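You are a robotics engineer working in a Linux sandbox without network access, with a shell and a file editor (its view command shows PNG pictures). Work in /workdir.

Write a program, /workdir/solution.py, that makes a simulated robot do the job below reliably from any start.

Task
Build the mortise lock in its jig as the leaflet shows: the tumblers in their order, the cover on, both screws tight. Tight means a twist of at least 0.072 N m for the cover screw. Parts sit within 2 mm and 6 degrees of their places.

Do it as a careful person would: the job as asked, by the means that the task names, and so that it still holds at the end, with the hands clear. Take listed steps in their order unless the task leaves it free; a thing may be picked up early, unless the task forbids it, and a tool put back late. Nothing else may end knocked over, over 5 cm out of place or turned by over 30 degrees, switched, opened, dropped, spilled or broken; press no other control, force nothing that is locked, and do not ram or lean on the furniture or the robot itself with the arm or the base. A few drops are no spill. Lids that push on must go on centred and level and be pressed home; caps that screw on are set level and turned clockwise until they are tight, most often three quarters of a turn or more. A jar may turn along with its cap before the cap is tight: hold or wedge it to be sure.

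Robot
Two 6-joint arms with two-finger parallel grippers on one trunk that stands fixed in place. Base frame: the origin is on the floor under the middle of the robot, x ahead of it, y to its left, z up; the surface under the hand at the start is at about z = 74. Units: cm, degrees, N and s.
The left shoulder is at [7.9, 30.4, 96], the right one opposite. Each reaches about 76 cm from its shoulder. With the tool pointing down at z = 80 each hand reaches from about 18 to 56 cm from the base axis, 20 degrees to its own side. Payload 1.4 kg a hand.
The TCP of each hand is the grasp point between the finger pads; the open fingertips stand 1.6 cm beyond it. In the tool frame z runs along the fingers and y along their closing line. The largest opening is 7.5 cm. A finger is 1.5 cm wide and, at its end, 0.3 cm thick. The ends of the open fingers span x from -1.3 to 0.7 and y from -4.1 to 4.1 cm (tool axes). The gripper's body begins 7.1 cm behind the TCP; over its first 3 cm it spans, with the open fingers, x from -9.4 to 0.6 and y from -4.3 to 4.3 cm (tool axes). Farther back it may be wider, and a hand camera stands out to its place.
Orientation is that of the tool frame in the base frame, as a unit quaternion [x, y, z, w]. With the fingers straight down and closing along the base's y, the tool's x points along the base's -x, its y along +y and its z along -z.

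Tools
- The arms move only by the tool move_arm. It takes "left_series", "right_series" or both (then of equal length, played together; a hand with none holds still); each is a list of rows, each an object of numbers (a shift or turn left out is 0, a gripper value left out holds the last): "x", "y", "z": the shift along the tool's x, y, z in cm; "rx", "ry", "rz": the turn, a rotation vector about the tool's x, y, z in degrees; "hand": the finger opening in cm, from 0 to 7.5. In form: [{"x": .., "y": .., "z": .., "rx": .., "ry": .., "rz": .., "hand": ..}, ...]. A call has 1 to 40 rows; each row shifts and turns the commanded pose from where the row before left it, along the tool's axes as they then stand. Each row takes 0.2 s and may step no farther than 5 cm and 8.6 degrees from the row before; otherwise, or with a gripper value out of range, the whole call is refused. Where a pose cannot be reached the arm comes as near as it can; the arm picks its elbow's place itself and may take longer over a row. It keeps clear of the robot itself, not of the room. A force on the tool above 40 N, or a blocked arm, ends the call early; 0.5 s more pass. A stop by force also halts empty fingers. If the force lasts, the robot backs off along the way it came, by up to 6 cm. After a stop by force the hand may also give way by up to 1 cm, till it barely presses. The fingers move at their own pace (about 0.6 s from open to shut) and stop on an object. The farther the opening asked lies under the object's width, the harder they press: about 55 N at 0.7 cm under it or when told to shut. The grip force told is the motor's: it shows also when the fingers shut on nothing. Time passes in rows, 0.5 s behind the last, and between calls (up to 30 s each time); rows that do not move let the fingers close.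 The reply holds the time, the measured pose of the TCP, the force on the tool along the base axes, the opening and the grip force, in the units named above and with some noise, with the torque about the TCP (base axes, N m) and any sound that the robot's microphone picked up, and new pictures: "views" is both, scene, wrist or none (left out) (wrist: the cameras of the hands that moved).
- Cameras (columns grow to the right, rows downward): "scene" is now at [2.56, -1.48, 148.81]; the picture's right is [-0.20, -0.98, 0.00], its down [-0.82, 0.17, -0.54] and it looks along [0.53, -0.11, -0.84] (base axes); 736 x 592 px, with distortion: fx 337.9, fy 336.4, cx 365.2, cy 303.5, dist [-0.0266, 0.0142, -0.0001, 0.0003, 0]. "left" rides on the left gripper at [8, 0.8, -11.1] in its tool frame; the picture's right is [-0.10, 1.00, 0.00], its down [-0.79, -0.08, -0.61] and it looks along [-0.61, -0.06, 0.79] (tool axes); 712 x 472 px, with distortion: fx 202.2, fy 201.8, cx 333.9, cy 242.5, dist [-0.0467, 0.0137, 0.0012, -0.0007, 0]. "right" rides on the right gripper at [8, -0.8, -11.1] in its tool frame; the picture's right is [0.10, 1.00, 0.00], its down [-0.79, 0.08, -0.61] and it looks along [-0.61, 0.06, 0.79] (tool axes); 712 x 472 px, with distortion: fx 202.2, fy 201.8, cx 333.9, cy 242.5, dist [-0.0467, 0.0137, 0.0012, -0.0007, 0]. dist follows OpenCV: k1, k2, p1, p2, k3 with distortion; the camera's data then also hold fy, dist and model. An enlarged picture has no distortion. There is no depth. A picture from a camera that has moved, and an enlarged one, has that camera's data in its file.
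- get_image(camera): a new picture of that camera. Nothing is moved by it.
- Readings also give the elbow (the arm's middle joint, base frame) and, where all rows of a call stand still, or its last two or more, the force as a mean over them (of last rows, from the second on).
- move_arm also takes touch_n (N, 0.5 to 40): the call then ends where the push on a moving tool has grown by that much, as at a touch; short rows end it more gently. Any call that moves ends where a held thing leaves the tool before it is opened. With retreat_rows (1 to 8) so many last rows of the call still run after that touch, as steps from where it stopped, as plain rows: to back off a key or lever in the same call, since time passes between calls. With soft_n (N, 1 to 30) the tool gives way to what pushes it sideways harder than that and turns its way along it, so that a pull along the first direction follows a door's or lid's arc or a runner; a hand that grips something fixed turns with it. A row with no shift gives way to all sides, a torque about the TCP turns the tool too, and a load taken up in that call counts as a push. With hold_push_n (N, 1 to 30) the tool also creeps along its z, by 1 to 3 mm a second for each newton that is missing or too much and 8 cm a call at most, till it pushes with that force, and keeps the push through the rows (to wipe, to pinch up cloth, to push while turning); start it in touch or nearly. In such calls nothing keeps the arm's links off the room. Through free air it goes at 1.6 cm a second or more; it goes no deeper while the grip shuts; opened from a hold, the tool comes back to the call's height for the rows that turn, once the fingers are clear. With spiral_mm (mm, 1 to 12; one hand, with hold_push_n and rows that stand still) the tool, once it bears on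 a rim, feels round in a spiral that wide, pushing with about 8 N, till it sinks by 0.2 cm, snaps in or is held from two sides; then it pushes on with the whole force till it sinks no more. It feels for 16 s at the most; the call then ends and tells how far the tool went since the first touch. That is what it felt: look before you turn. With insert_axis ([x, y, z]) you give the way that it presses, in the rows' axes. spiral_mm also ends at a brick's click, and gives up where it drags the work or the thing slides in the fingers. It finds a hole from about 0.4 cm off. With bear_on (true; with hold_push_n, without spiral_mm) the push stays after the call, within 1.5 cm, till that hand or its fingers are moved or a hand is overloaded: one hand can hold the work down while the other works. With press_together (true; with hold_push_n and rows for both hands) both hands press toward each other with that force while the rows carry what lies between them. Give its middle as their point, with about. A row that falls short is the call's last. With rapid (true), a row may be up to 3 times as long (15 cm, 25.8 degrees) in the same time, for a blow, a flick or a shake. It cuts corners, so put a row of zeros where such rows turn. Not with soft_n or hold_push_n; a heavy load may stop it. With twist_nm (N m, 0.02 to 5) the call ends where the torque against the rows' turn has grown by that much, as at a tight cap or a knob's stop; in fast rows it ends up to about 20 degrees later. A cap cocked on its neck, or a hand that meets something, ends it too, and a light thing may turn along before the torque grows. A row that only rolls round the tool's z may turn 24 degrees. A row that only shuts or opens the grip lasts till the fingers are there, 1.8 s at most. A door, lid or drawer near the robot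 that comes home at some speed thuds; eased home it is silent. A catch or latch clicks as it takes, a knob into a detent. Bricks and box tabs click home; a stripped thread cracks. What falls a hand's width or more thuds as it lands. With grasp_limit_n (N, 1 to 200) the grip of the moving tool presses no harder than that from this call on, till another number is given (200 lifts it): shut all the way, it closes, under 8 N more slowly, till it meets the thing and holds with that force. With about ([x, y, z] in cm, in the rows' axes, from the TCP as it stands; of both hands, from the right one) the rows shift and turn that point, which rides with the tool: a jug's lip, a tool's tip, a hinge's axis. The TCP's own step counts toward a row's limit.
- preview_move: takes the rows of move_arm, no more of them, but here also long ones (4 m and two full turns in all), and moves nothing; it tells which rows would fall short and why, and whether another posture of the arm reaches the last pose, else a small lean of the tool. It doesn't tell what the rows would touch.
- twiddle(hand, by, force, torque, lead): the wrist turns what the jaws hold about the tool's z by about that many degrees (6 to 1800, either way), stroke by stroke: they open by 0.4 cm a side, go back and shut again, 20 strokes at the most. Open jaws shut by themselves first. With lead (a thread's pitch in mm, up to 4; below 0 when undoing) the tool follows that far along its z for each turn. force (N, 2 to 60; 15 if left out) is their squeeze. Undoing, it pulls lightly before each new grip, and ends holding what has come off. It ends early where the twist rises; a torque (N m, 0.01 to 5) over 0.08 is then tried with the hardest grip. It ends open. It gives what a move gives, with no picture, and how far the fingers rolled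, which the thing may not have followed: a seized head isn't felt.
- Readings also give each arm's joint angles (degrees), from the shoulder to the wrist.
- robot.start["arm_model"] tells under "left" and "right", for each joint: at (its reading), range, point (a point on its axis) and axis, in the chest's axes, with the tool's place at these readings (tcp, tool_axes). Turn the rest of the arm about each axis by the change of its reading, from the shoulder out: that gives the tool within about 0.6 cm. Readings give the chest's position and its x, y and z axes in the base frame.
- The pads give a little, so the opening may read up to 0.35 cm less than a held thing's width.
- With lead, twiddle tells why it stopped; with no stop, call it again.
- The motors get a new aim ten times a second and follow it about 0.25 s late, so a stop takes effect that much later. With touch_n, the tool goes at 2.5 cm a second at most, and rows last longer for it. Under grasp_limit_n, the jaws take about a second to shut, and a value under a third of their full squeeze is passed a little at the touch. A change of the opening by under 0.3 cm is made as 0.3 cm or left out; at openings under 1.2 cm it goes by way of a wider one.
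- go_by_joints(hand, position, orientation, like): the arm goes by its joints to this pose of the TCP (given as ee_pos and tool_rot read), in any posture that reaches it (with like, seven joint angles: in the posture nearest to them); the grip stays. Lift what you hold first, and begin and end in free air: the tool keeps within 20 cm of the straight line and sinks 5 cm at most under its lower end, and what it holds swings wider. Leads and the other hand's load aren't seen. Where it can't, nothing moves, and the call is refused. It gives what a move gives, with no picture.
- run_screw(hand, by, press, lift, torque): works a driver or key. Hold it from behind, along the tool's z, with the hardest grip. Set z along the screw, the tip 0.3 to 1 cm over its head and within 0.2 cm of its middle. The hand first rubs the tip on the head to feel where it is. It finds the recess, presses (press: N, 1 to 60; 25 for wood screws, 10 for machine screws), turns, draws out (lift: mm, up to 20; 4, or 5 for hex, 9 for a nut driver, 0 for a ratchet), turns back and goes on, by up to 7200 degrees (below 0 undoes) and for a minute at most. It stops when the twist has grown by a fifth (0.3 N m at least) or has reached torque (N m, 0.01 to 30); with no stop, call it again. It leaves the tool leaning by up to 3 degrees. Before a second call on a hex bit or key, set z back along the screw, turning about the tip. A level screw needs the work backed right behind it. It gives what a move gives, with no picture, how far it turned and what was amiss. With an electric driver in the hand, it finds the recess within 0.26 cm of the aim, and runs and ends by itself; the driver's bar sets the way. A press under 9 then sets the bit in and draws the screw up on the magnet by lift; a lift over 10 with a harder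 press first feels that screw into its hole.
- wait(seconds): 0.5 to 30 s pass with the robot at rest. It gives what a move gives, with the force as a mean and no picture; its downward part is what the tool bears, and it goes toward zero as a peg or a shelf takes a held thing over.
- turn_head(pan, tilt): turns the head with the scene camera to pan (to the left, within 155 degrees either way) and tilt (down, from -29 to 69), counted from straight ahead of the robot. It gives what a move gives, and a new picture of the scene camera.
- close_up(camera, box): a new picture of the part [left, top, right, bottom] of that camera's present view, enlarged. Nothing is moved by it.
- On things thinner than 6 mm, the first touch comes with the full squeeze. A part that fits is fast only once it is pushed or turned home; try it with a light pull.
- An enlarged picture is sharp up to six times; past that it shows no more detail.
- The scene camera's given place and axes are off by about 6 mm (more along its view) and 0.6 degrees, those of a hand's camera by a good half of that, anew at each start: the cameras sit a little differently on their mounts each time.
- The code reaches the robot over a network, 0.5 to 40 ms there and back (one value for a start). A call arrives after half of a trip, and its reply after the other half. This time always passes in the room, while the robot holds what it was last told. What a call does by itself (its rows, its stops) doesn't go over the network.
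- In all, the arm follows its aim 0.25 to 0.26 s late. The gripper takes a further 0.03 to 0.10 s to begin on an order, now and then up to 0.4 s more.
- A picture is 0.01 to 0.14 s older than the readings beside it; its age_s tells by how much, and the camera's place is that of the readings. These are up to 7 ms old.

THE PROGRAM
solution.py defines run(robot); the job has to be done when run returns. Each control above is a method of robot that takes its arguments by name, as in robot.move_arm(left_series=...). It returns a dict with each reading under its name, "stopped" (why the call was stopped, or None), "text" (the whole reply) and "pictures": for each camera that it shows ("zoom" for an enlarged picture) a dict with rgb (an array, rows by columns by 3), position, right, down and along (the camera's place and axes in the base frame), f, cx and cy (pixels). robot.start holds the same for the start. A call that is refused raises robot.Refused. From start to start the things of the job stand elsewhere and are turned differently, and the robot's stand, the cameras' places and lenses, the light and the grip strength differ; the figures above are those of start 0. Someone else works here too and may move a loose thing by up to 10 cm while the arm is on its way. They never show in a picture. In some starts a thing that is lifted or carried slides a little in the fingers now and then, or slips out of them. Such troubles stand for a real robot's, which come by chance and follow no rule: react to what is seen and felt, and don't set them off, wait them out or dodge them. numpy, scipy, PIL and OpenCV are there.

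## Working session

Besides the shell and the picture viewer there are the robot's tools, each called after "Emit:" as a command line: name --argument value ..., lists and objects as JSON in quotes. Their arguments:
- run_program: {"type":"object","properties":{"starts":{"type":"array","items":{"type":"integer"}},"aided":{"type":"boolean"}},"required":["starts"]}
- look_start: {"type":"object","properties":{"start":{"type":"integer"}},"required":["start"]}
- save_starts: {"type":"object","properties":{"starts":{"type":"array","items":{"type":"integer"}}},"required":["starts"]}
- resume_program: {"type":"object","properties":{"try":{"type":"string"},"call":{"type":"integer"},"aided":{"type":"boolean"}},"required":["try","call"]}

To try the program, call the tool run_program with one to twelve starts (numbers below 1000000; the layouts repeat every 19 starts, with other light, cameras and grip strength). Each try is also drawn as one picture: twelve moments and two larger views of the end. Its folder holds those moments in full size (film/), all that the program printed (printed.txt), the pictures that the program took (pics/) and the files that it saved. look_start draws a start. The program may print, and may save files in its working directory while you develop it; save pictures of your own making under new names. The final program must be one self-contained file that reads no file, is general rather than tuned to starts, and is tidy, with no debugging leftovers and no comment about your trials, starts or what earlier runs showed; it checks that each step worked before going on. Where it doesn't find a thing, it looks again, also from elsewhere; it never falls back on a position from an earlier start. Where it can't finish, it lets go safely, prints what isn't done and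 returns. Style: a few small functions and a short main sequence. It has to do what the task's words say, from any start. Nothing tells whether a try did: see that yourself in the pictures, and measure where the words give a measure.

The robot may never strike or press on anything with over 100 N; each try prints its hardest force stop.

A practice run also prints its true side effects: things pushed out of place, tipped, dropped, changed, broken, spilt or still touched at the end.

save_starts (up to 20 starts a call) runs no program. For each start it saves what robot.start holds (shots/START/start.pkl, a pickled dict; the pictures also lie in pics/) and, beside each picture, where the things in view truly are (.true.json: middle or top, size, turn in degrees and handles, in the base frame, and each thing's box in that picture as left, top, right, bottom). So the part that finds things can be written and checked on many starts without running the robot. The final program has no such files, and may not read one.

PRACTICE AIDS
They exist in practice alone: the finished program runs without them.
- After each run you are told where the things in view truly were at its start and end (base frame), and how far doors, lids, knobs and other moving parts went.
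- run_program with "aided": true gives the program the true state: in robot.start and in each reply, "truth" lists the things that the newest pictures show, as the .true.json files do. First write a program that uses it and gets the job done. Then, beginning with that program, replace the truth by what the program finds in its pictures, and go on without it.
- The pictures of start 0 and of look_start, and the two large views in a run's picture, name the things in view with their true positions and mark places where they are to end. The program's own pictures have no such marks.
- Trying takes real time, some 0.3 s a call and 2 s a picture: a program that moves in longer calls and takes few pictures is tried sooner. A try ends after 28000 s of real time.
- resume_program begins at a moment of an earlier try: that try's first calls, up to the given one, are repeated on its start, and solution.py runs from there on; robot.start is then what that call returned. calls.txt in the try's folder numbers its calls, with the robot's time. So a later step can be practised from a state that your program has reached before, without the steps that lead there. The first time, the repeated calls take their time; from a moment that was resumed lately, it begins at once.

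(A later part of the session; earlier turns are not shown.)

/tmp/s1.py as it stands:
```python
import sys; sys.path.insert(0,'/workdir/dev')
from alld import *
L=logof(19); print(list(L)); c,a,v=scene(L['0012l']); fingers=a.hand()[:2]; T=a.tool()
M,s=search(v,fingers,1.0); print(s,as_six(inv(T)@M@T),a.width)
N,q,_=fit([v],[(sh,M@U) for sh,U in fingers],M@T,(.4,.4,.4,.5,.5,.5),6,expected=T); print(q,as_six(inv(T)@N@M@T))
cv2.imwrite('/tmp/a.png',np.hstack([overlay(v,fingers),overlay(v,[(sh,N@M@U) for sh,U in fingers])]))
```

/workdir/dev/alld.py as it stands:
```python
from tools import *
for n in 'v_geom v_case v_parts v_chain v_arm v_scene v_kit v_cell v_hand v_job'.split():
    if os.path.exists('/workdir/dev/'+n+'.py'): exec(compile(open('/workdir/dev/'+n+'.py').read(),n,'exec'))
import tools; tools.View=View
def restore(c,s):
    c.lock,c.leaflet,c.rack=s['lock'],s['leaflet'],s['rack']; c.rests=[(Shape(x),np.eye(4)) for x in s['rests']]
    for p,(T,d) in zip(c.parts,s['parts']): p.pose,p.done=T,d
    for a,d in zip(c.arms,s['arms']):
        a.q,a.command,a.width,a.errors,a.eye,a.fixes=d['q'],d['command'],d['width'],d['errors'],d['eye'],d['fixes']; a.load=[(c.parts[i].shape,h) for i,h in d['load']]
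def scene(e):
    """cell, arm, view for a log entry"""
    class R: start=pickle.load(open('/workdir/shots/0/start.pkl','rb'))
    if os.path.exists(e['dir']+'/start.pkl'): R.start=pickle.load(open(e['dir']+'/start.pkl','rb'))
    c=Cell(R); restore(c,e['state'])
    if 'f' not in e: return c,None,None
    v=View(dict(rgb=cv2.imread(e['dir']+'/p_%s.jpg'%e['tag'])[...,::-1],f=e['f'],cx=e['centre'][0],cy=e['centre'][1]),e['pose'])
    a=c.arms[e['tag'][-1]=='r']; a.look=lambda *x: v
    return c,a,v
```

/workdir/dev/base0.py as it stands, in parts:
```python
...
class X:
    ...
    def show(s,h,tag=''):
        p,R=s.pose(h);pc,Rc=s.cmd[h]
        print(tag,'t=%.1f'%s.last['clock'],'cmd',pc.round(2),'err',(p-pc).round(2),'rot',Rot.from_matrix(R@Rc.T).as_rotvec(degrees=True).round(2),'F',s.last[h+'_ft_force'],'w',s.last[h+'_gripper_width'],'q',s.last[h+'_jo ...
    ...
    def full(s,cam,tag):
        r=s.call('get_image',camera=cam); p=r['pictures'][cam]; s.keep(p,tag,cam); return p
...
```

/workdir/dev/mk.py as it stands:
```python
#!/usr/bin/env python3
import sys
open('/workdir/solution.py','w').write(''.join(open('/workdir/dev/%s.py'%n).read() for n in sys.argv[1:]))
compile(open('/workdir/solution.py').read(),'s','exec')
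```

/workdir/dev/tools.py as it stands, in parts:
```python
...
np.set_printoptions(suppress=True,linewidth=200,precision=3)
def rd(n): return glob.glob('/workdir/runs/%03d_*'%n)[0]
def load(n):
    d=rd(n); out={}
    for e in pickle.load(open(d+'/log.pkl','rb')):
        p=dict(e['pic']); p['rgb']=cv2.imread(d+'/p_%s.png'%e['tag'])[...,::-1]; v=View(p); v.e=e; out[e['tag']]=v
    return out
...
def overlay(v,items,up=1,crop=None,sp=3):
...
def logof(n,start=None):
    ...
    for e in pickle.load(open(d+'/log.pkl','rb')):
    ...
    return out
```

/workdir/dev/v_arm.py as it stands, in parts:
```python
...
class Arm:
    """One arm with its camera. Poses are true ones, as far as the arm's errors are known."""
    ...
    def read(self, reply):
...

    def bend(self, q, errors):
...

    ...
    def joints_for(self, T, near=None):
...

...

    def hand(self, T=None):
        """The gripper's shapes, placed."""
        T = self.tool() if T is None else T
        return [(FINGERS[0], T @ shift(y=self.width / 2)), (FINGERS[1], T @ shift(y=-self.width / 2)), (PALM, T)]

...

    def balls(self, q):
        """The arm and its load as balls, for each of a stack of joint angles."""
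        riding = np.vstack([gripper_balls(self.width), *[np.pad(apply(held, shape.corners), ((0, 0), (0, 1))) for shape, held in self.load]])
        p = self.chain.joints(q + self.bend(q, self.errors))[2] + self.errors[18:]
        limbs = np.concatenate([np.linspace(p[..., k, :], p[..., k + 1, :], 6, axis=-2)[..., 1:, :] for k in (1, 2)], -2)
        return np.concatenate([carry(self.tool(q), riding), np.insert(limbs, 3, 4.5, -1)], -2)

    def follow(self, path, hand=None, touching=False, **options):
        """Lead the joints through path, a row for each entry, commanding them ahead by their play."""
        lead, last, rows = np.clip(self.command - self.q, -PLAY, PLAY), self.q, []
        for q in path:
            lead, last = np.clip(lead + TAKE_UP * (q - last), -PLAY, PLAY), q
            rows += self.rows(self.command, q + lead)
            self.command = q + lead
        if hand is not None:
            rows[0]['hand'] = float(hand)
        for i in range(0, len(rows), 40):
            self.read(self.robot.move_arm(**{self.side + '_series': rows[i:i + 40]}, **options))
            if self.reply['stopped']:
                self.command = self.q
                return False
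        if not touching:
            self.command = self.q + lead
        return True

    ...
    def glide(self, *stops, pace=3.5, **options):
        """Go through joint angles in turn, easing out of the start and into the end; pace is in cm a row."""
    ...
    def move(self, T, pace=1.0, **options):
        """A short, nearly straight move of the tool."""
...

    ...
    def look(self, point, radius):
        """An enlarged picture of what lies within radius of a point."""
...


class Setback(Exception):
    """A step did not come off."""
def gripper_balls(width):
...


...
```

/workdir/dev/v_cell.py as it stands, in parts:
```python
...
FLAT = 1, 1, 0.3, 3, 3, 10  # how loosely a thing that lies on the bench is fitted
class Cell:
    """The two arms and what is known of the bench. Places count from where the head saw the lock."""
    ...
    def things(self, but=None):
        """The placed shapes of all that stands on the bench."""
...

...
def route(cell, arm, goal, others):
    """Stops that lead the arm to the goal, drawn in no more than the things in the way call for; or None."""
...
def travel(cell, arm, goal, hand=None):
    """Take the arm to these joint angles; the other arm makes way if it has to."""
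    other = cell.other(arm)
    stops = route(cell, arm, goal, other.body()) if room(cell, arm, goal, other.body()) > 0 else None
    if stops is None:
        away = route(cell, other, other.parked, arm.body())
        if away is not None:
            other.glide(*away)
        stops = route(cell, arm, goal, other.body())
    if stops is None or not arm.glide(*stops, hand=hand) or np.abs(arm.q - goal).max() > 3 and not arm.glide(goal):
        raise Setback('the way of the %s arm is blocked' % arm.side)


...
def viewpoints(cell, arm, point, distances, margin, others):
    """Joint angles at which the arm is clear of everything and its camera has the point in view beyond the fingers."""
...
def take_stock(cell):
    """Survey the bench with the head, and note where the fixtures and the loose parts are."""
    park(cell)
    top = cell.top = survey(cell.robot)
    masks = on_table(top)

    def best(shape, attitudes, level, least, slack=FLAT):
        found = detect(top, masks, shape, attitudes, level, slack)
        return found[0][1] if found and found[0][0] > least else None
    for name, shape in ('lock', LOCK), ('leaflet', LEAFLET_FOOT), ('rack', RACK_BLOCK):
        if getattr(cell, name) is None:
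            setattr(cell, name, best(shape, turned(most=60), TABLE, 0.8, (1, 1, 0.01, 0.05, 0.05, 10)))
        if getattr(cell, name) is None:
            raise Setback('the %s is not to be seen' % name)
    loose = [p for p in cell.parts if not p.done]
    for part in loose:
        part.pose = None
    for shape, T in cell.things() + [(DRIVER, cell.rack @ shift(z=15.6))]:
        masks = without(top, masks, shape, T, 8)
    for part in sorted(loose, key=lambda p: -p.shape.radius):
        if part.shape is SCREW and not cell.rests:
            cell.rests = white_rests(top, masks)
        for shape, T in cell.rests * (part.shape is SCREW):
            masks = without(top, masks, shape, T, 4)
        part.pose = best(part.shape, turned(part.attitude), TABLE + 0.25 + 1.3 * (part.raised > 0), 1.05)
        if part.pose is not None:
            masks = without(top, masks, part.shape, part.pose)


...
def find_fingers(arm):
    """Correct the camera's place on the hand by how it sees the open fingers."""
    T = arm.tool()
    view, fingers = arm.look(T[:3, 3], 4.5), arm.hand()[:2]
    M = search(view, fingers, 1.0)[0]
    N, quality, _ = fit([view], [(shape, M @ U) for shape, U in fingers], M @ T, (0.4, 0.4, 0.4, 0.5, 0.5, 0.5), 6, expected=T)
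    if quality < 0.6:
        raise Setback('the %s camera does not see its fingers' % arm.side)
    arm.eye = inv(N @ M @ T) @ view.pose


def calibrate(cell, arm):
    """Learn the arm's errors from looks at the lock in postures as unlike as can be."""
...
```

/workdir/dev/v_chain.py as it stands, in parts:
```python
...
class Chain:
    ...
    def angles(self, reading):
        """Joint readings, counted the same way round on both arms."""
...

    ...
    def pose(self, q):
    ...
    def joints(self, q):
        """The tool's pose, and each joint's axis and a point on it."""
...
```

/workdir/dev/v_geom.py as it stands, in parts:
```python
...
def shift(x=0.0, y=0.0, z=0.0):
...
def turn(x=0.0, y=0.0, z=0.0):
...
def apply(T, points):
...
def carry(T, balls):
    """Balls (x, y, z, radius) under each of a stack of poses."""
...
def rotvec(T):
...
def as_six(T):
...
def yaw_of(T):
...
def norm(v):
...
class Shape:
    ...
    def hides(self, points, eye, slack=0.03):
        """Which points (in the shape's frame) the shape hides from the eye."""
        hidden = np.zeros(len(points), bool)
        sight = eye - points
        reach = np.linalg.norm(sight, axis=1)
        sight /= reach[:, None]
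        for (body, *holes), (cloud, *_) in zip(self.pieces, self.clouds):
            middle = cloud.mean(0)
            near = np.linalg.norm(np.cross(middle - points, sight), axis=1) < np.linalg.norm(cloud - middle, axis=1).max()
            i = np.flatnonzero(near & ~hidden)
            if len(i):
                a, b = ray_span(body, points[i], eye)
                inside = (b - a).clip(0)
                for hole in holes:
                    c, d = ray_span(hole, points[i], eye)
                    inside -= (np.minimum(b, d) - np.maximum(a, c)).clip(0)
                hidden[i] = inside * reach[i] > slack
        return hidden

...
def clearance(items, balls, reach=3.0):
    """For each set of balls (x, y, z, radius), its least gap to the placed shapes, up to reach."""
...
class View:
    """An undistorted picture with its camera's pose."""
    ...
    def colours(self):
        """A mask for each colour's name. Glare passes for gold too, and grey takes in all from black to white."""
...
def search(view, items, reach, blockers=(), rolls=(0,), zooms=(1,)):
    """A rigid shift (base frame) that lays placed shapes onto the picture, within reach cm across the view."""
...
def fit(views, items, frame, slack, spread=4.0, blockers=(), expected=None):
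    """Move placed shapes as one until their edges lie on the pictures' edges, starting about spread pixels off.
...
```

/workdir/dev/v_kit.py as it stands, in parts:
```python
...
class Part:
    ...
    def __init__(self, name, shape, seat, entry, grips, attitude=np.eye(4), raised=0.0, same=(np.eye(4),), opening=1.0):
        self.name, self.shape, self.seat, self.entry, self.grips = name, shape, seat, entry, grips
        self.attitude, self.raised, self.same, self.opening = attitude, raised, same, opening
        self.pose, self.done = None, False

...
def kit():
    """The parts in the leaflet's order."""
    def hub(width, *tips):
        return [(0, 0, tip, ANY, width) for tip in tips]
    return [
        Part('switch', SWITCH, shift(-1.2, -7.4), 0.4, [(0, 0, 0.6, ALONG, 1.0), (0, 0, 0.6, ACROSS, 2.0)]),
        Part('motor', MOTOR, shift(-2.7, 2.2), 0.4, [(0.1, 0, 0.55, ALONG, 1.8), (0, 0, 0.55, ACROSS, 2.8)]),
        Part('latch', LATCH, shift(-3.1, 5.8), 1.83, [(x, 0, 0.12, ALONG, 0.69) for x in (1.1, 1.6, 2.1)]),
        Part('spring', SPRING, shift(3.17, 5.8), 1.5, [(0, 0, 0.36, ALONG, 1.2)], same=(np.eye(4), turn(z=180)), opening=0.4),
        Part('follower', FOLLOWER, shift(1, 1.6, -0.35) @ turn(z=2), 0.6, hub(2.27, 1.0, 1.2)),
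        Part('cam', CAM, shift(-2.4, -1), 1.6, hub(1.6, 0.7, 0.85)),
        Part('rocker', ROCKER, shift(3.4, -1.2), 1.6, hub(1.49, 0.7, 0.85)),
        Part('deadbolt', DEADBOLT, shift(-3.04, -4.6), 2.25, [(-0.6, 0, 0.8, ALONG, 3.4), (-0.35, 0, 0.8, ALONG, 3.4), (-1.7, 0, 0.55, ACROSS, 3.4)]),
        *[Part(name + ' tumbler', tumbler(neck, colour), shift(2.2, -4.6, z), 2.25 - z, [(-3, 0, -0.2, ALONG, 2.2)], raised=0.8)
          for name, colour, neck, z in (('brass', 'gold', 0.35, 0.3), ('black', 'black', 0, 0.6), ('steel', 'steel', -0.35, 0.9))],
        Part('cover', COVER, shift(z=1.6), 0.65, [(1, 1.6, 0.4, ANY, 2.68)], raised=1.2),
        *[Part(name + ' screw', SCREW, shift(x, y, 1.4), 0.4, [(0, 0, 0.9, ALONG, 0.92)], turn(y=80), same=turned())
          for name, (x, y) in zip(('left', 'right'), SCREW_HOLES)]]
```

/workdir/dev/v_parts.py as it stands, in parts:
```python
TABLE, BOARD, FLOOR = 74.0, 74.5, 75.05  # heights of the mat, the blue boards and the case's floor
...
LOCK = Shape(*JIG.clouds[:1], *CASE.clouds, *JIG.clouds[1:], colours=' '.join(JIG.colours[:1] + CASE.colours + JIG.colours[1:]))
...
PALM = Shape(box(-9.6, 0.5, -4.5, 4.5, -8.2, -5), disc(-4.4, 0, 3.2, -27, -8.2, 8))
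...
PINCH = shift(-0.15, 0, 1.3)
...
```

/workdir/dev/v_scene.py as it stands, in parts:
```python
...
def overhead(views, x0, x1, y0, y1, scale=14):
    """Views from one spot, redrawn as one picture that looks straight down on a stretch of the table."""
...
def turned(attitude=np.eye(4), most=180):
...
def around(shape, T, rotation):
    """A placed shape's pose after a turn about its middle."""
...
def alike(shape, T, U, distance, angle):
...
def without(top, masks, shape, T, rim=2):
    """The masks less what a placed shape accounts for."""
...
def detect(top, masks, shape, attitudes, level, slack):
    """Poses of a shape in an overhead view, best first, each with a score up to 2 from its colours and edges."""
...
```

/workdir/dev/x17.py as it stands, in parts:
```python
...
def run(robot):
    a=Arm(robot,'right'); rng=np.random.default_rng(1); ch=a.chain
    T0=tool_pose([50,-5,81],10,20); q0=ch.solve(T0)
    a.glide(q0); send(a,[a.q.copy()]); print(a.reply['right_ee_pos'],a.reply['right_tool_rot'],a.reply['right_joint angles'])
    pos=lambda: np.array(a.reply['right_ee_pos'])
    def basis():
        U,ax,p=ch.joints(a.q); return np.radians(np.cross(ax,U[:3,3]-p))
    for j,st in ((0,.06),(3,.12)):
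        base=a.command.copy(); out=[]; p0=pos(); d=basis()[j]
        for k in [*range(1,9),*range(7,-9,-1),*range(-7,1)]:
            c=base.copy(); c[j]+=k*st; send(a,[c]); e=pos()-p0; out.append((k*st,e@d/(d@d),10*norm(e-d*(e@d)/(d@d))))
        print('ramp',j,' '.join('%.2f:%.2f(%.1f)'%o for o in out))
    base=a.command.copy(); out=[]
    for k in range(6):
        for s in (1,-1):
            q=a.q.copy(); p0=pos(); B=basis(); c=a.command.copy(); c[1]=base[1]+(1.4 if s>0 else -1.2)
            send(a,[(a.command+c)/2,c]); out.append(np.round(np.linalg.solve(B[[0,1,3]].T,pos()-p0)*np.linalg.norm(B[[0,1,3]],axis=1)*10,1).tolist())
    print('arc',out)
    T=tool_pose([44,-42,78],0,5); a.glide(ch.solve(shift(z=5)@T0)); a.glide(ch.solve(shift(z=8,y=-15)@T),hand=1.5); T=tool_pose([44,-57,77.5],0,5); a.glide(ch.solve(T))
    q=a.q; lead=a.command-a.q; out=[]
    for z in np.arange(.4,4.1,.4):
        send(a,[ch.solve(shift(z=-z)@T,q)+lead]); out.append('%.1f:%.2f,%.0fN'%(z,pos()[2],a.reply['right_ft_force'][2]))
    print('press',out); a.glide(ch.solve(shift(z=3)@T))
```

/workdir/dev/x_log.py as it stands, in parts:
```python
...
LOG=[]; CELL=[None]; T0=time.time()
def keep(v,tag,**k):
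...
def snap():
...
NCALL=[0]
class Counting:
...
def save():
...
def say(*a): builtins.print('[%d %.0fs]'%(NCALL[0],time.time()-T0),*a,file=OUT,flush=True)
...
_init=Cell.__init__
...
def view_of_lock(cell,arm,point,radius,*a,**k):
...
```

View /tmp/a.png

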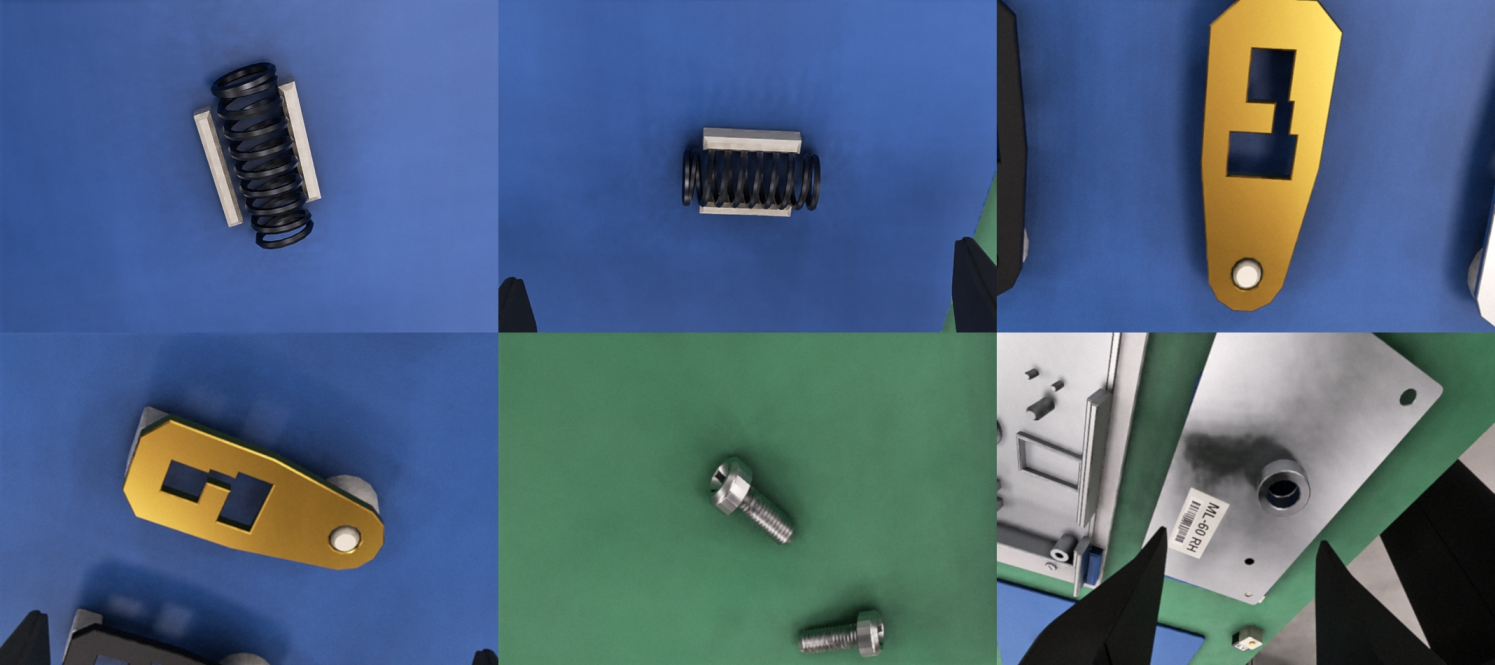

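```bash
cd /workdir/dev; sed -i 's/0012l/0013l/' /tmp/s1.py; python3 /tmp/s1.py
```

```text
['0011top', '0013l', 'end']
0.29200240272289807 [ 0.213  0.021  0.166 -0.     0.    -0.   ] 6.0
0.34953397883048426 [ 0.242  0.015  0.134 -0.145  0.178  0.18 ]
```

View /tmp/a.png

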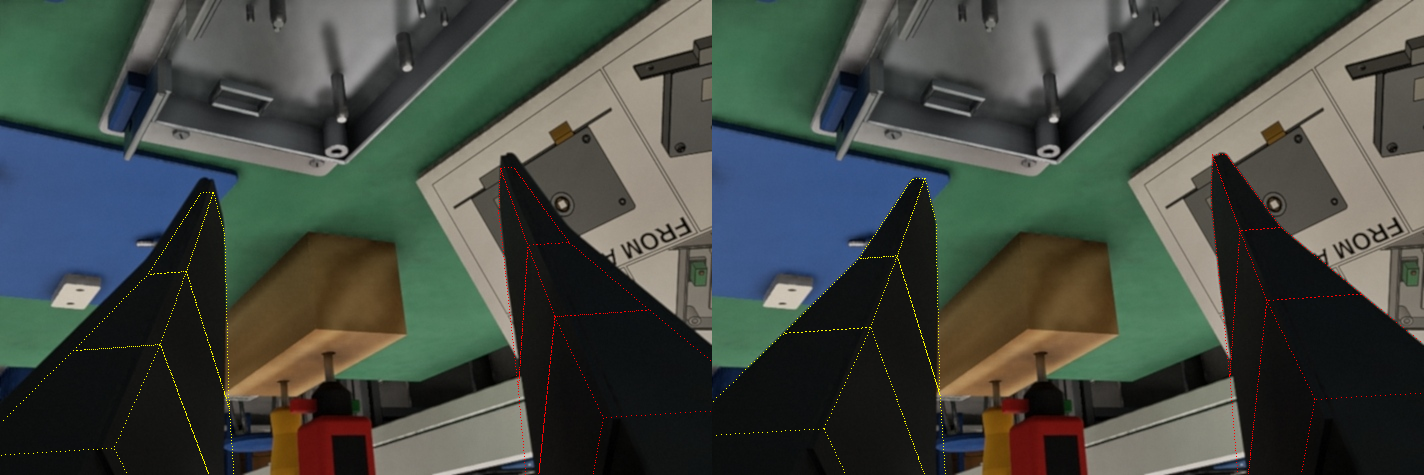

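```bash
cd /workdir/dev; python3 - <<'E'
s=open('v_cell.py').read()
s=s.replace("""    if quality < 0.6:
        raise Setback('the %s camera does not see its fingers'""","""    if quality < 0.2:
        raise Setback('the %s camera does not see its fingers'""")
open('v_cell.py','w').write(s)
E
python3 mk.py v_geom v_case v_parts v_chain v_arm v_scene v_kit v_cell x_log x18
```

```text
(no output)
```

Emit:
run_program --starts '[19]'

```text
start 19: the program crashed; ended at 79 s after 33 calls; force stops 0; side effects: none; picture: runs/020_start19/film.png
truly, at the start (base frame, cm): latch bolt middle [51.6, 31.4, 74.8], turned -113.0 degrees; bolt spring middle [43.0, 10.1, 75.1], turned -90.0 degrees; spindle follower middle [32.8, 8.9, 75.6], turned 60.0 degrees; return rocker middle [50.9, 7.3, 74.7], turned 31.0 degrees; throw cam middle [38.7, 6.2, 75.2], turned -104.0 degrees; clutch motor middle [33.7, -2.1, 74.7], turned 178.0 degrees; deadbolt middle [51.2, -63.9, 74.8], turned -40.0 degrees; brass tumbler middle [33.0, -39.8, 75.4], turned -92.0 degrees; black tumbler middle [32.8, -45.3, 75.4], turned -92.0 degrees; steel tumbler middle [33.2, -34.3, 75.4], turned -92.0 degrees; bolt switch middle [29.7, -57.1, 74.7], turned -27.0 degrees; mortise cover middle [29.0, -20.2, 76.1], turned 73.0 degrees; cover screw middle [26.8, -37.0, 74.6], turned -178.0 degrees; cover screw middle [45.1, -39.6, 74.8], turned -82.0 degrees; cover plate rest middle [31.9, -13.0, 74.7], turned -92.0 degrees; bolt parts board middle [37.2, -41.4, 74.8], turned -92.0 degrees
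truly, at the end (base frame, cm): latch bolt middle [51.6, 31.4, 74.8], turned -113.0 degrees; bolt spring middle [43.0, 10.1, 75.1], turned -90.0 degrees; spindle follower middle [32.8, 8.9, 75.6], turned 60.0 degrees; return rocker middle [50.9, 7.3, 74.7], turned 31.0 degrees; throw cam middle [38.7, 6.2, 75.2], turned -104.0 degrees; clutch motor middle [33.7, -2.1, 74.7], turned 178.0 degrees; deadbolt middle [51.2, -63.9, 74.8], turned -40.0 degrees; brass tumbler middle [33.0, -39.8, 75.4], turned -92.0 degrees; black tumbler middle [32.8, -45.3, 75.4], turned -92.0 degrees; steel tumbler middle [33.2, -34.3, 75.4], turned -92.0 degrees; bolt switch middle [29.7, -57.1, 74.7], turned -27.0 degrees; mortise cover middle [29.0, -20.2, 76.1], turned 73.0 degrees; cover screw middle [26.8, -37.0, 74.6], turned -178.0 degrees; cover screw middle [45.1, -39.6, 74.8], turned -82.0 degrees; mortise case middle [45.4, -15.0, 76.0], turned -90.0 degrees; cover plate rest middle [31.9, -13.0, 74.7], turned -92.0 degrees
Traceback (most recent call last):
  File "solution.py", line 1085, in run
    calibrate(cell,arm); say(arm.errors)
    ~~~~~~~~~^^^^^^^^^^
  File "solution.py", line 1026, in calibrate
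    raise Setback('the %s camera does not find the lock' % arm.side)
<run_path>.Setback: the left camera does not find the lock
```

```bash
cd /workdir; cat runs/020_start19/log.txt; tail -2 runs/020_start19/calls.txt | cut -c1-200
```

```text
[11 19s] lock [ 46.11 -14.9   75.05] []
[13 29s] eye [-0.24  0.01 -0.1   0.44 -0.03  0.31]
[14 29s] lock 0014l q 0.00 [ 0. -0.  0. -0. -0. -0.]
[16 33s] lock 0016l q 0.00 [0. 0. 0. 0. 0. 0.]
[18 39s] lock 0018l q 0.00 [-0. -0.  0.  0.  0. -0.]
[21 45s] lock 0021l q 0.00 [ 0.  0.  0.  0.  0. -0.]
[24 52s] lock 0024l q 0.00 [ 0.  0. -0.  0. -0.  0.]
[27 59s] lock 0027l q 0.00 [ 0. -0.  0.  0.  0.  0.]
[29 63s] lock 0029l q 0.00 [ 0.  0.  0. -0. -0. -0.]
[31 64s] lock 0031l q 0.00 [ 0.  0.  0.  0.  0. -0.]
[33 68s] lock 0033l q 0.00 [ 0.  0.  0. -0.  0.  0.]
32 79.2 s move_arm
33 79.2 s close_up
```

```bash
cd /workdir/dev; python3 - <<'E'
s=open('v_geom.py').read()
s=s.replace('''"""Which points (in the shape's frame) the shape hides from the eye."""''','''"""Which points (in the shape's frame) the shape hides from the eye; the eye's own housing does not count."""''')
s=s.replace("inside = (b - a).clip(0)\n","inside = (b - a).clip(0) * (b < 1)\n")
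open('v_geom.py','w').write(s)
E
cat > /tmp/s1.py <<'E'
import sys; sys.path.insert(0,'/workdir/dev')
from alld import *
L=logof(20); ims=[]
for t in list(L)[2:-1]:
    c,a,v=scene(L[t]); p0=v.pose; t0=time.time(); v,q=view_of_lock(c,a,c.lock[:3,3],12,6)
    print(t,'%.2f'%q,as_six(inv(c.lock)@v.pose@inv(p0)@c.lock),a.q.round(),'%.1fs'%(time.time()-t0)); ims.append(overlay(v,[(LOCK,c.lock)]))
cv2.imwrite('/tmp/a.png',cv2.resize(np.vstack([np.hstack([i[:470] for i in ims[k:k+3]]) for k in (0,3,6)]),None,fx=.7,fy=.7,interpolation=cv2.INTER_AREA))
E
python3 /tmp/s1.py
```

```text
0014l 0.73 [ 1.202 -0.034  0.844  1.085 -2.597 -3.373] [-48.  39.  76.  34.  91.   2.] 0.6s
0016l 0.83 [-0.208  0.057  0.102  2.146  1.029 -2.676] [-61.  49.  54.  75.  45. -90.] 0.7s
0018l 0.76 [ 0.403 -1.035  1.201 -0.844 -2.122 -4.061] [-40.  53.  50.  81. 103. 110.] 0.7s
0021l 0.77 [-0.557 -0.527  0.854 -0.083 -1.146 -4.316] [-36.  52.  48.  79.  91. -85.] 0.7s
0024l 0.79 [ 0.675 -1.439  0.734  0.405 -0.256 -3.908] [-65.  56.  60.  65.  75.  84.] 0.6s
0027l 0.78 [-0.499 -0.836  0.955 -0.042 -2.337 -4.233] [ -32.   37.   84.   55.  104. -101.] 0.7s
0029l 0.81 [-0.054  0.432  0.019  2.65   0.193 -2.668] [-55.  32.  84.  40.  51. -57.] 0.6s
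0031l 0.75 [-0.243  0.293  0.471  1.799 -0.139 -3.639] [-46.  44.  58.  58.  65. -52.] 0.7s
0033l 0.78 [ 1.918 -0.281  0.755 -0.024 -4.629 -2.723] [-36.  42.  64.  41. 125.  44.] 0.4s
```

View /tmp/a.png

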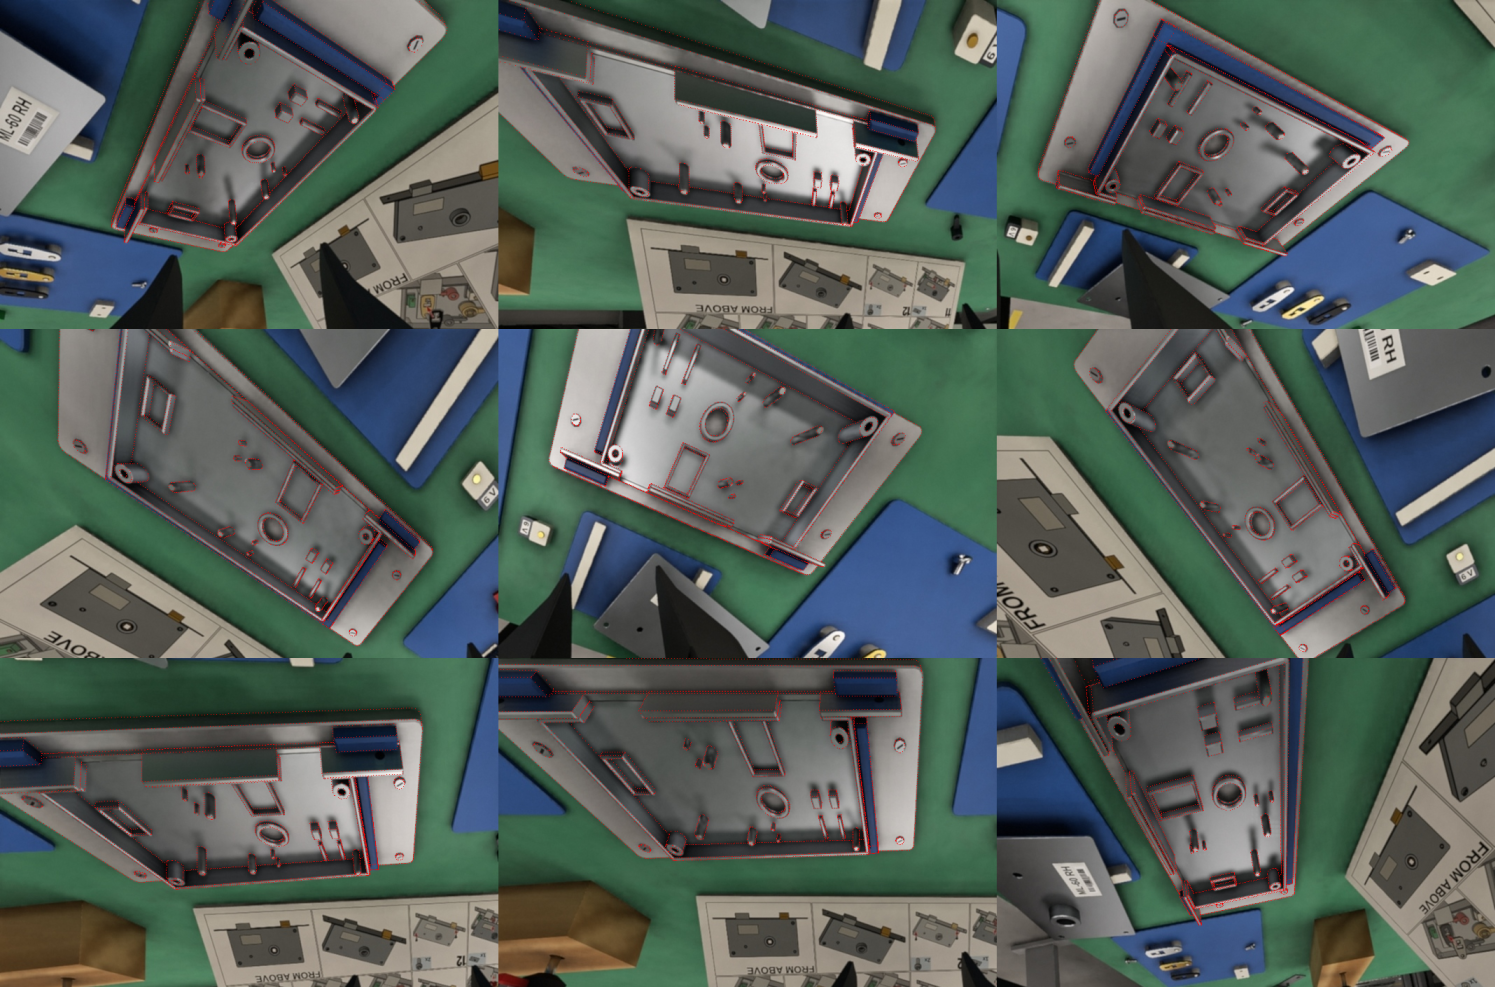

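```bash
cd /workdir/dev; python3 - <<'E'
s=open('v_arm.py').read()
old=s[s.index("    def balls(self, q):"):s.index("    def follow(")]
new='''    def balls(self, q, width=None):
        """The gripper, the limbs and the load as balls, for each of a stack of joint angles."""
        T, p = self.tool(q), self.chain.joints(q + self.bend(q, self.errors))[2] + self.errors[18:]
        limbs = [np.insert(np.linspace(p[..., k, :], p[..., k + 1, :], 6, axis=-2)[..., 1:, :], 3, 4.5, -1) for k in (1, 2)]
        load = [carry(T @ held, np.insert(shape.corners, 3, 0, 1)) for shape, held in self.load]
        return np.concatenate([carry(T, gripper_balls(self.width if width is None else width)), *limbs, *load], -2)

'''
s=s.replace(old,new)
s=s.replace('''    def hand(self, T=None):''','''    def nudge(self, seen):
        """Take in where the fingertips are seen, for the moves near here."""
        self.errors = self.errors + np.r_[np.zeros(18), ((seen - self.tool()) @ PINCH)[:3, 3]]

    def hand(self, T=None):''')
open('v_arm.py','w').write(s)
E
cat > v_hand.py <<'E'


# ---------------------------------------------------------------- picking up

HOVER = 3.5  # how high above a grasp the hand arrives and leaves
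LEANS = [np.eye(4)] + [turn(z=a) @ turn(x=lean) @ turn(z=-a) for lean in (10, 20) for a in range(0, 360, 45)]


def ease(cell, arm, part, tools, widths):
    """How roomy and easy each of these tool poses on a part is for the arm; -inf where it won't do."""
    q, merit = arm.joints_for(tools), np.full(len(tools), -np.inf)
    i = np.flatnonzero(np.isfinite(q).all(1))
    high = arm.joints_for(shift(z=HOVER) @ tools[i], q[i]) if len(i) else q[i]
    i, high = i[np.isfinite(high).all(1)], high[np.isfinite(high).all(1)]
    if len(i):
        balls, obstacles = arm.balls(q[i], widths[i]), cell.obstacles(but=part)
        thin = balls[0, :, 3] == 0
        fingers, rest = clearance(obstacles, balls[:, thin], 0.3), clearance(obstacles, balls[:, ~thin], 2.5)
        strain = sum((1 - np.minimum(p - arm.chain.low, arm.chain.high - p) / 12).clip(0).sum(1) for p in (q[i], high))
        merit[i] = np.where((fingers > -0.06) & (rest > 0), 5 * fingers + 0.8 * rest - strain + 2 * -tools[i, 2, 2], -np.inf)
    return merit


def choose_grasp(cell, part, goals):
    """The best arm, grasp, width and goal for taking a part from where it lies to one of the goals; or None."""
    G, widths, ranks = part.grasps
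    options = []
    for arm in cell.arms:
        here = ease(cell, arm, part, part.pose @ G, widths + part.opening) - 0.5 * ranks
        i = np.flatnonzero(np.isfinite(here))
        here = here[i] + 0.5 * np.array([alike(PALM, T, arm.tool(), HOVER + 4, 12) for T in part.pose @ G[i]])
        for goal in goals if len(i) else ():
            merit = here + ease(cell, arm, part, goal @ G[i], widths[i] + 0.4)
            options.append((merit.max(), arm, G[i[merit.argmax()]], widths[i[merit.argmax()]], goal))
    return max([o for o in options if np.isfinite(o[0])], key=lambda o: o[0], default=[None])[1:] or None


def refine(views, shape, T, frame, slack, blockers, reach=0.3, turns=(np.eye(4),)):
    """A shape's pose near T, or near a turn of it, that fits the views best; and how well it does."""
    found = []
    for k, rotation in enumerate(turns):
        U = around(shape, T, rotation)
        M = search(views[0], [(shape, U)], reach, blockers)[0]
        N, quality, _ = fit(views, [(shape, M @ U)], M @ frame, slack, 6, blockers, frame)
        found.append((quality + 0.02 * (k == 0), N @ M @ U))
    return max(found, key=lambda f: f[0])[::-1]


def spot(cell, arm, part, reach):
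    """Look for a loose part within reach of where it was last seen. Notes its pose, and tells whether it is there."""
    (x, y, _), radius = part.middle, part.shape.radius + reach
    view = arm.look(part.middle, radius)
    top = overhead([view], x - radius - 2, x + radius + 2, y - radius - 2, y + radius + 2)
    masks = {name: mask & top.rgb.any(2) for name, mask in top.colours.items()}
    for shape, T in arm.hand()[:2] + cell.things(but=part):
        masks = without(top, masks, shape, T)
    found = detect(top, masks, part.shape, turned(part.attitude), part.level, FLAT)
    if not found or found[0][0] < 0.95:
        return False
    T = found[0][1]
    T, quality = refine([view], part.shape, T, shift(*apply(T, part.shape.middle)), (1, 1, 0.3, 6, 6, 10), arm.hand(), turns=LEANS)
    if quality > 0.5:
        part.pose = T
    return quality > 0.5


def approach(cell, part, goals):
    """Bring a hand over a loose part, looking until the grasp that suits it is settled."""
    seen = False
    for _ in range(5):
        plan = choose_grasp(cell, part, goals)
        if plan is None:
            return None
        arm, G, width, _ = plan
        hover = shift(z=HOVER) @ part.pose @ G
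        if seen and alike(PALM, hover, arm.tool(), 4, 20):
            return plan
        travel(cell, arm, arm.joints_for(hover), hand=min(width + 4, 7.5))
        seen = spot(cell, arm, part, 2.5)
        if not seen and not spot(cell, arm, part, 11):
            part.pose = None
            break
    raise Setback('the %s is not where it was' % part.name)


def grasp(cell, arm, part, G, width):
    """Close on a part from above and lift it."""
    arm.move(shift(z=1.6) @ part.pose @ G, hand=width + part.opening)
    arm.settle(shift(z=1.4) @ part.pose @ G, 0.1, 0.3)
    arm.settle(part.pose @ G, 0.1, 0.08, 4)
    arm.grip(0, part.squeeze)
    if not -0.4 < arm.width - width < 0.2:
        arm.grip(width + part.opening)
        arm.move(shift(z=HOVER) @ arm.tool())
        raise Setback('the fingers did not close on the %s' % part.name)
    arm.load, part.pose = [(part.shape, inv(G))], None
    arm.move(shift(z=HOVER) @ arm.tool())
    check_load(cell, arm, part, [arm.look(*load_view(arm))], turns=(0, -10, 10))


def load_view(arm):
    """The middle of what an arm holds, and the radius that takes it in."""
    (shape, held), = arm.load
    return apply(arm.tool() @ held, shape.middle), shape.radius + 0.6


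def check_load(cell, arm, part, views, turns=(0,)):
    """Note how the part now sits in the fingers, and return its pose."""
    tool = arm.tool()
    leans = [turn(*tool[:3, 1] * angle) for angle in turns]
    blockers = [(shape, T) for shape, T in cell.blockers() if shape is not part.shape or T is part.pose]
    T, quality = refine(views, part.shape, tool @ arm.load[0][1], tool @ PINCH, (0.15, 0.05, 0.15, 2, 5, 3), blockers, 0.4, leans)
    if quality < 0.4 or arm.width < 0.2:
        raise Setback('the %s is not in the fingers' % part.name)
    arm.load = [(part.shape, inv(tool) @ T)]
    return T


# ---------------------------------------------------------------- putting in

def tool_for(arm, pose, height=0.0):
    """The tool pose that has the arm's load this high over a pose."""
    return shift(z=height) @ pose @ inv(arm.load[0][1])


def post_observer(cell, arm, q, marks):
    """Bring the other camera to where it sees these points well, and from another side than the arm's own at q."""
    other, point, body = cell.other(arm), marks.mean(0), arm.body(q)
    options = viewpoints(cell, other, point, (17, 21, 26, 32), 1.0, body + arm.body())
    if not len(options):
        raise Setback('the %s camera finds no place to watch from' % other.side)
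    eyes = (other.tool(options) @ other.eye)[:, :3, 3]
    sights, own = eyes - point, (arm.tool(q) @ arm.eye)[:3, 3] - point
    seen = np.mean([~np.any([shape.hides(apply(inv(T), eyes), apply(inv(T), mark)) for shape, T in body[:6] + cell.things()], 0)
                    for mark in marks], 0)
    worth = seen * np.linalg.norm(np.cross(sights, own), axis=1) / np.linalg.norm(sights, axis=1) ** 1.7
    goal = options[np.argmax(worth * np.where((options == other.q).all(1), 1.25, 1))]
    if (goal != other.q).any():
        stops = route(cell, other, goal, arm.body())
        if stops is None or not other.glide(*stops, hand=7.5):
            raise Setback('the way of the %s arm is blocked' % other.side)


def both_views(cell, arm, point, radius):
    """What both hands' cameras see of a place in the lock, the arm's own first."""
    views = []
    for viewer in arm, cell.other(arm):
        view, quality = view_of_lock(cell, viewer, point, max(radius, 3.8))
        if quality < 0.45:
            raise Setback('the %s camera has lost the lock' % viewer.side)
        viewer.nudge(view.pose @ inv(viewer.eye))
        views.append(view)
    return views


def sight_load(cell, arm, part):
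    return check_load(cell, arm, part, both_views(cell, arm, *load_view(arm)))


def misplaced(part, T, seat):
    """How far a part is off its seat: sideways, in height, and in degrees."""
    miss = apply(T, part.shape.middle) - apply(seat, part.shape.middle)
    return norm(miss[:2]), miss[2], norm(rotvec(T @ inv(seat)))


def press_in(arm, seat):
    """Lower the load on to its seat with a light push; where it catches on a rim, stir it about till it drops in."""
    arm.move(tool_for(arm, seat, -0.4), pace=0.4, touching=True)
    for radius in 0.12, 0.22, 0.32:
        if (arm.tool() - tool_for(arm, seat))[2, 3] < 0.12:
            break
        ring = [shift(radius * np.cos(a), radius * np.sin(a)) for a in np.linspace(0, 2.5 * np.pi, 11)] + [np.eye(4)]
        arm.follow(arm.joints_for(np.array(ring) @ tool_for(arm, seat, -0.5), arm.q), touching=True)


def let_go(arm, part, opening):
    arm.follow([arm.q])
    arm.grip(arm.width + opening)
    part.pose, arm.load = arm.tool() @ arm.load[0][1], []
    arm.move(shift(z=HOVER) @ arm.tool())


def put_in(cell, arm, part, seat):
    """Line the held part up over its seat under both cameras, lower it in, let go and check that it sits."""
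    high, low = (arm.joints_for(tool_for(arm, seat, part.entry + h)) for h in (2.5, 0.3))
    travel(cell, arm, high)
    marks = part.shape.corners[np.linspace(0, len(part.shape.corners) - 1, 12).astype(int)]
    post_observer(cell, arm, low, apply(shift(z=part.entry + 0.3) @ seat, marks))
    sight_load(cell, arm, part)
    for _ in range(4):
        for _ in range(3):
            arm.settle(tool_for(arm, seat, part.entry + 0.3), 0.04, 0.15)
            aside, _, angle = misplaced(part, sight_load(cell, arm, part), seat)
            if aside < 0.07 and angle < 2:
                break
        press_in(arm, seat)
        aside, height, angle = misplaced(part, sight_load(cell, arm, part), seat)
        if aside < 0.15 and height < 0.15:
            break
    else:
        raise Setback('the %s does not go in' % part.name)
    let_go(arm, part, 0.6)
    check_seated(cell, arm, part, seat)


def check_seated(cell, arm, part, seat):
    views = both_views(cell, arm, part.middle, part.shape.radius + 0.6)
    part.pose, quality = refine(views, part.shape, seat, shift(*part.middle), (0.2, 0.2, 0.2, 3, 3, 5), cell.blockers(but=part))
    aside, height, angle = misplaced(part, part.pose, seat)
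    part.done = quality > 0.4 and aside < 0.18 and abs(height) < 0.15 and angle < 5.5
    if not part.done:
        raise Setback('the %s does not sit right' % part.name)
E
python3 - <<'E'
s=open('/workdir/dev/v_kit.py').read()
s=s.replace("self.attitude, self.raised, self.same, self.opening = attitude, raised, same, opening\n","self.attitude, self.level, self.same, self.opening = attitude, TABLE + 0.25 + raised, same, opening\n        self.squeeze = 200 if shape.radius > 8 else 30\n")
s=s.replace("raised=0.8","raised=1.3").replace("raised=1.2","raised=1.3")
open('/workdir/dev/v_kit.py','w').write(s)
s=open('/workdir/dev/v_cell.py').read()
s=s.replace("TABLE + 0.25 + 1.3 * (part.raised > 0)","part.level")
open('/workdir/dev/v_cell.py','w').write(s)
E
cat > x_log2.py <<'E'


def traced(name,show):
    f=globals()[name]
    def g(*a,**k):
        t=time.time(); out=f(*a,**k)
        try: say(name,*show(out,*a,**k))
        except Exception as e: say(name,'??',repr(e))
        return out
    globals()[name]=g
def tilt_of(T): return np.degrees(np.arccos(np.clip(abs(T[2,2]),0,1)))
def gdesc(T):
    h=np.degrees(np.arctan2(-T[0,1],T[1,1])); return 'h%.0f t%.0f'%(h,np.degrees(np.arcsin(T[0,2]*np.cos(np.radians(h))+T[1,2]*np.sin(np.radians(h)))))
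traced('choose_grasp',lambda o,c,p,g:[p.name,None] if o is None else [p.name,o[0].side,'w',o[2],'pick',gdesc(p.pose@o[1]),'place',gdesc(o[3]@o[1])])
traced('refine',lambda o,v,s,T,*a,**k:[[x.tag for x in v],'q %.2f'%o[1],as_six(shift(*-apply(T,s.middle))@o[0]@inv(T)@shift(*apply(T,s.middle)))])
traced('spot',lambda o,c,a,p,r:[p.name,o,p.middle,'yaw %.0f tilt %.0f'%(yaw_of(p.pose),tilt_of(p.pose))])
traced('misplaced',lambda o,p,T,s:[as_six(shift(*-apply(s,p.shape.middle))@T@inv(s)@shift(*apply(s,p.shape.middle)))])
traced('press_in',lambda o,a,s:[(a.tool()-tool_for(a,s))[:3,3],a.reply[a.side+'_ft_force']])
traced('post_observer',lambda o,c,a,q,m:[gdesc(c.other(a).tool()),((c.other(a).tool()@c.other(a).eye)[:3,3]-m.mean(0)).round(),'own',((a.tool(q)@a.eye)[:3,3]-m.mean(0)).round()])
_settle=Arm.settle
def settle(self,T,*a,**k):
    n=NCALL[0]; _settle(self,T,*a,**k); say('  settle',NCALL[0]-n,((self.tool()-T)@PINCH)[:3,3])
Arm.settle=settle
_grip=Arm.grip
def grip(self,w,*a,**k):
    _grip(self,w,*a,**k); say('  grip',round(w,2),self.width,self.reply[self.side+'_gripper_force'])
Arm.grip=grip
def mark(tag): LOG.append(dict(tag=tag,state=snap())); say('=====',tag); save()
def resumed(robot,n,tag):
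    import glob
    cell=Cell.__new__(Cell); d=glob.glob('/workdir/runs/%03d_*'%n)[0]
    class R: start=pickle.load(open(d+'/start.pkl','rb'))
    _init(cell,R); CELL[0]=cell; cell.robot=Counting(robot); pickle.dump(R.start,open('start.pkl','wb'))
    L={e['tag']:e for e in pickle.load(open(d+'/log.pkl','rb'))}; restore(cell,L[tag]['state']); NCALL[0]=L[tag]['state']['calls']
    for a in cell.arms: a.robot=cell.robot
    e=[e for t,e in L.items() if t.endswith('top')][-1]
    cell.top=keep(View(dict(rgb=cv2.imread(d+'/p_%s.jpg'%e['tag'])[...,::-1],f=e['f'],cx=e['centre'][0],cy=e['centre'][1]),e['pose']),e['tag'],state=snap())
    return cell
E
cat > x18.py <<'E'


def run(robot):
    cell=Cell(robot)
    try:
        take_stock(cell); say('lock',cell.lock[:3,3],[p.name for p in cell.parts if p.pose is None])
        for arm in cell.arms:
            calibrate(cell,arm); say(arm.errors)
            q,undo=map(np.array,zip(*arm.fixes)); say(np.abs(as_six(undo@arm.tool(q))).max(0))
        for part in cell.parts[:7]:
            mark(part.name)
            plan=approach(cell,part,[cell.lock@part.seat@S for S in part.same])
            if plan is None: continue
            arm,G,width,seat=plan
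            grasp(cell,arm,part,G,width); put_in(cell,arm,part,seat)
    except Exception: say(traceback.format_exc())
    mark('end')
E
cat > m <<'E'
#!/bin/bash
cd /workdir/dev; python3 mk.py v_geom v_case v_parts v_chain v_arm v_scene v_kit v_cell v_hand "$@"
E
chmod +x m; ./m x_log x_log2 x18
cat > /tmp/s1.py <<'E'
import sys; sys.path.insert(0,'/workdir/dev')
from alld import *
L=logof(20); c,_,_=scene(L['end'])
def gdesc(T):
    h=np.degrees(np.arctan2(-T[0,1],T[1,1])); return 'h%.0f t%.0f'%(h,np.degrees(np.arcsin(T[0,2]*np.cos(np.radians(h))+T[1,2]*np.sin(np.radians(h)))))
for p in c.parts:
    t=time.time(); goals=[c.lock@p.seat@S for S in p.same]; o=choose_grasp(c,p,goals)
    G,w,_=p.grasps
    print(p.name,len(G),'%.1fs'%(time.time()-t),o and (o[0].side,o[2],gdesc(p.pose@o[1]),gdesc(o[3]@o[1])),[[int(np.isfinite(ease(c,a,p,T@G,w+.4)).sum()) for T in (p.pose,goals[0])] for a in c.arms]); p.pose=goals[0]
E
python3 /tmp/s1.py
```

```text
switch 84 0.1s ('right', np.float64(2.0), 'h-26 t12', 'h-90 t12') [[0, 1], [38, 39]]
motor 84 0.2s ('left', np.float64(1.8), 'h-91 t30', 'h0 t30') [[22, 4], [25, 11]]
latch 66 0.1s ('left', np.float64(0.69), 'h-22 t24', 'h0 t24') [[25, 13], [0, 27]]
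spring 42 0.1s ('right', np.float64(1.2), 'h1 t23', 'h0 t24') [[12, 4], [6, 9]]
follower 436 0.7s ('right', np.float64(2.27), 'h92 t5', 'h-58 t6') [[259, 34], [96, 208]]
cam 844 1.2s ('right', np.float64(1.6), 'h77 t6', 'h90 t6') [[382, 60], [240, 341]]
rocker 978 0.6s ('right', np.float64(1.49), 'h92 t42', 'h-30 t42') [[278, 22], [51, 118]]
deadbolt 124 0.1s None [[0, 4], [6, 50]]
brass tumbler 42 0.1s ('right', np.float64(2.2), 'h-2 t0', 'h0 t-0') [[0, 0], [15, 10]]
black tumbler 42 0.1s ('right', np.float64(2.2), 'h-1 t1', 'h0 t-0') [[0, 0], [14, 11]]
steel tumbler 42 0.1s ('right', np.float64(2.2), 'h-3 t-1', 'h0 t-0') [[0, 0], [14, 11]]
cover 427 0.5s ('right', np.float64(2.68), 'h-91 t-5', 'h105 t-0') [[37, 45], [194, 199]]
left screw 42 0.4s ('right', np.float64(0.92), 'h7 t-26', 'h36 t54') [[0, 8], [4, 12]]
right screw 42 0.0s None [[0, 0], [0, 12]]
```

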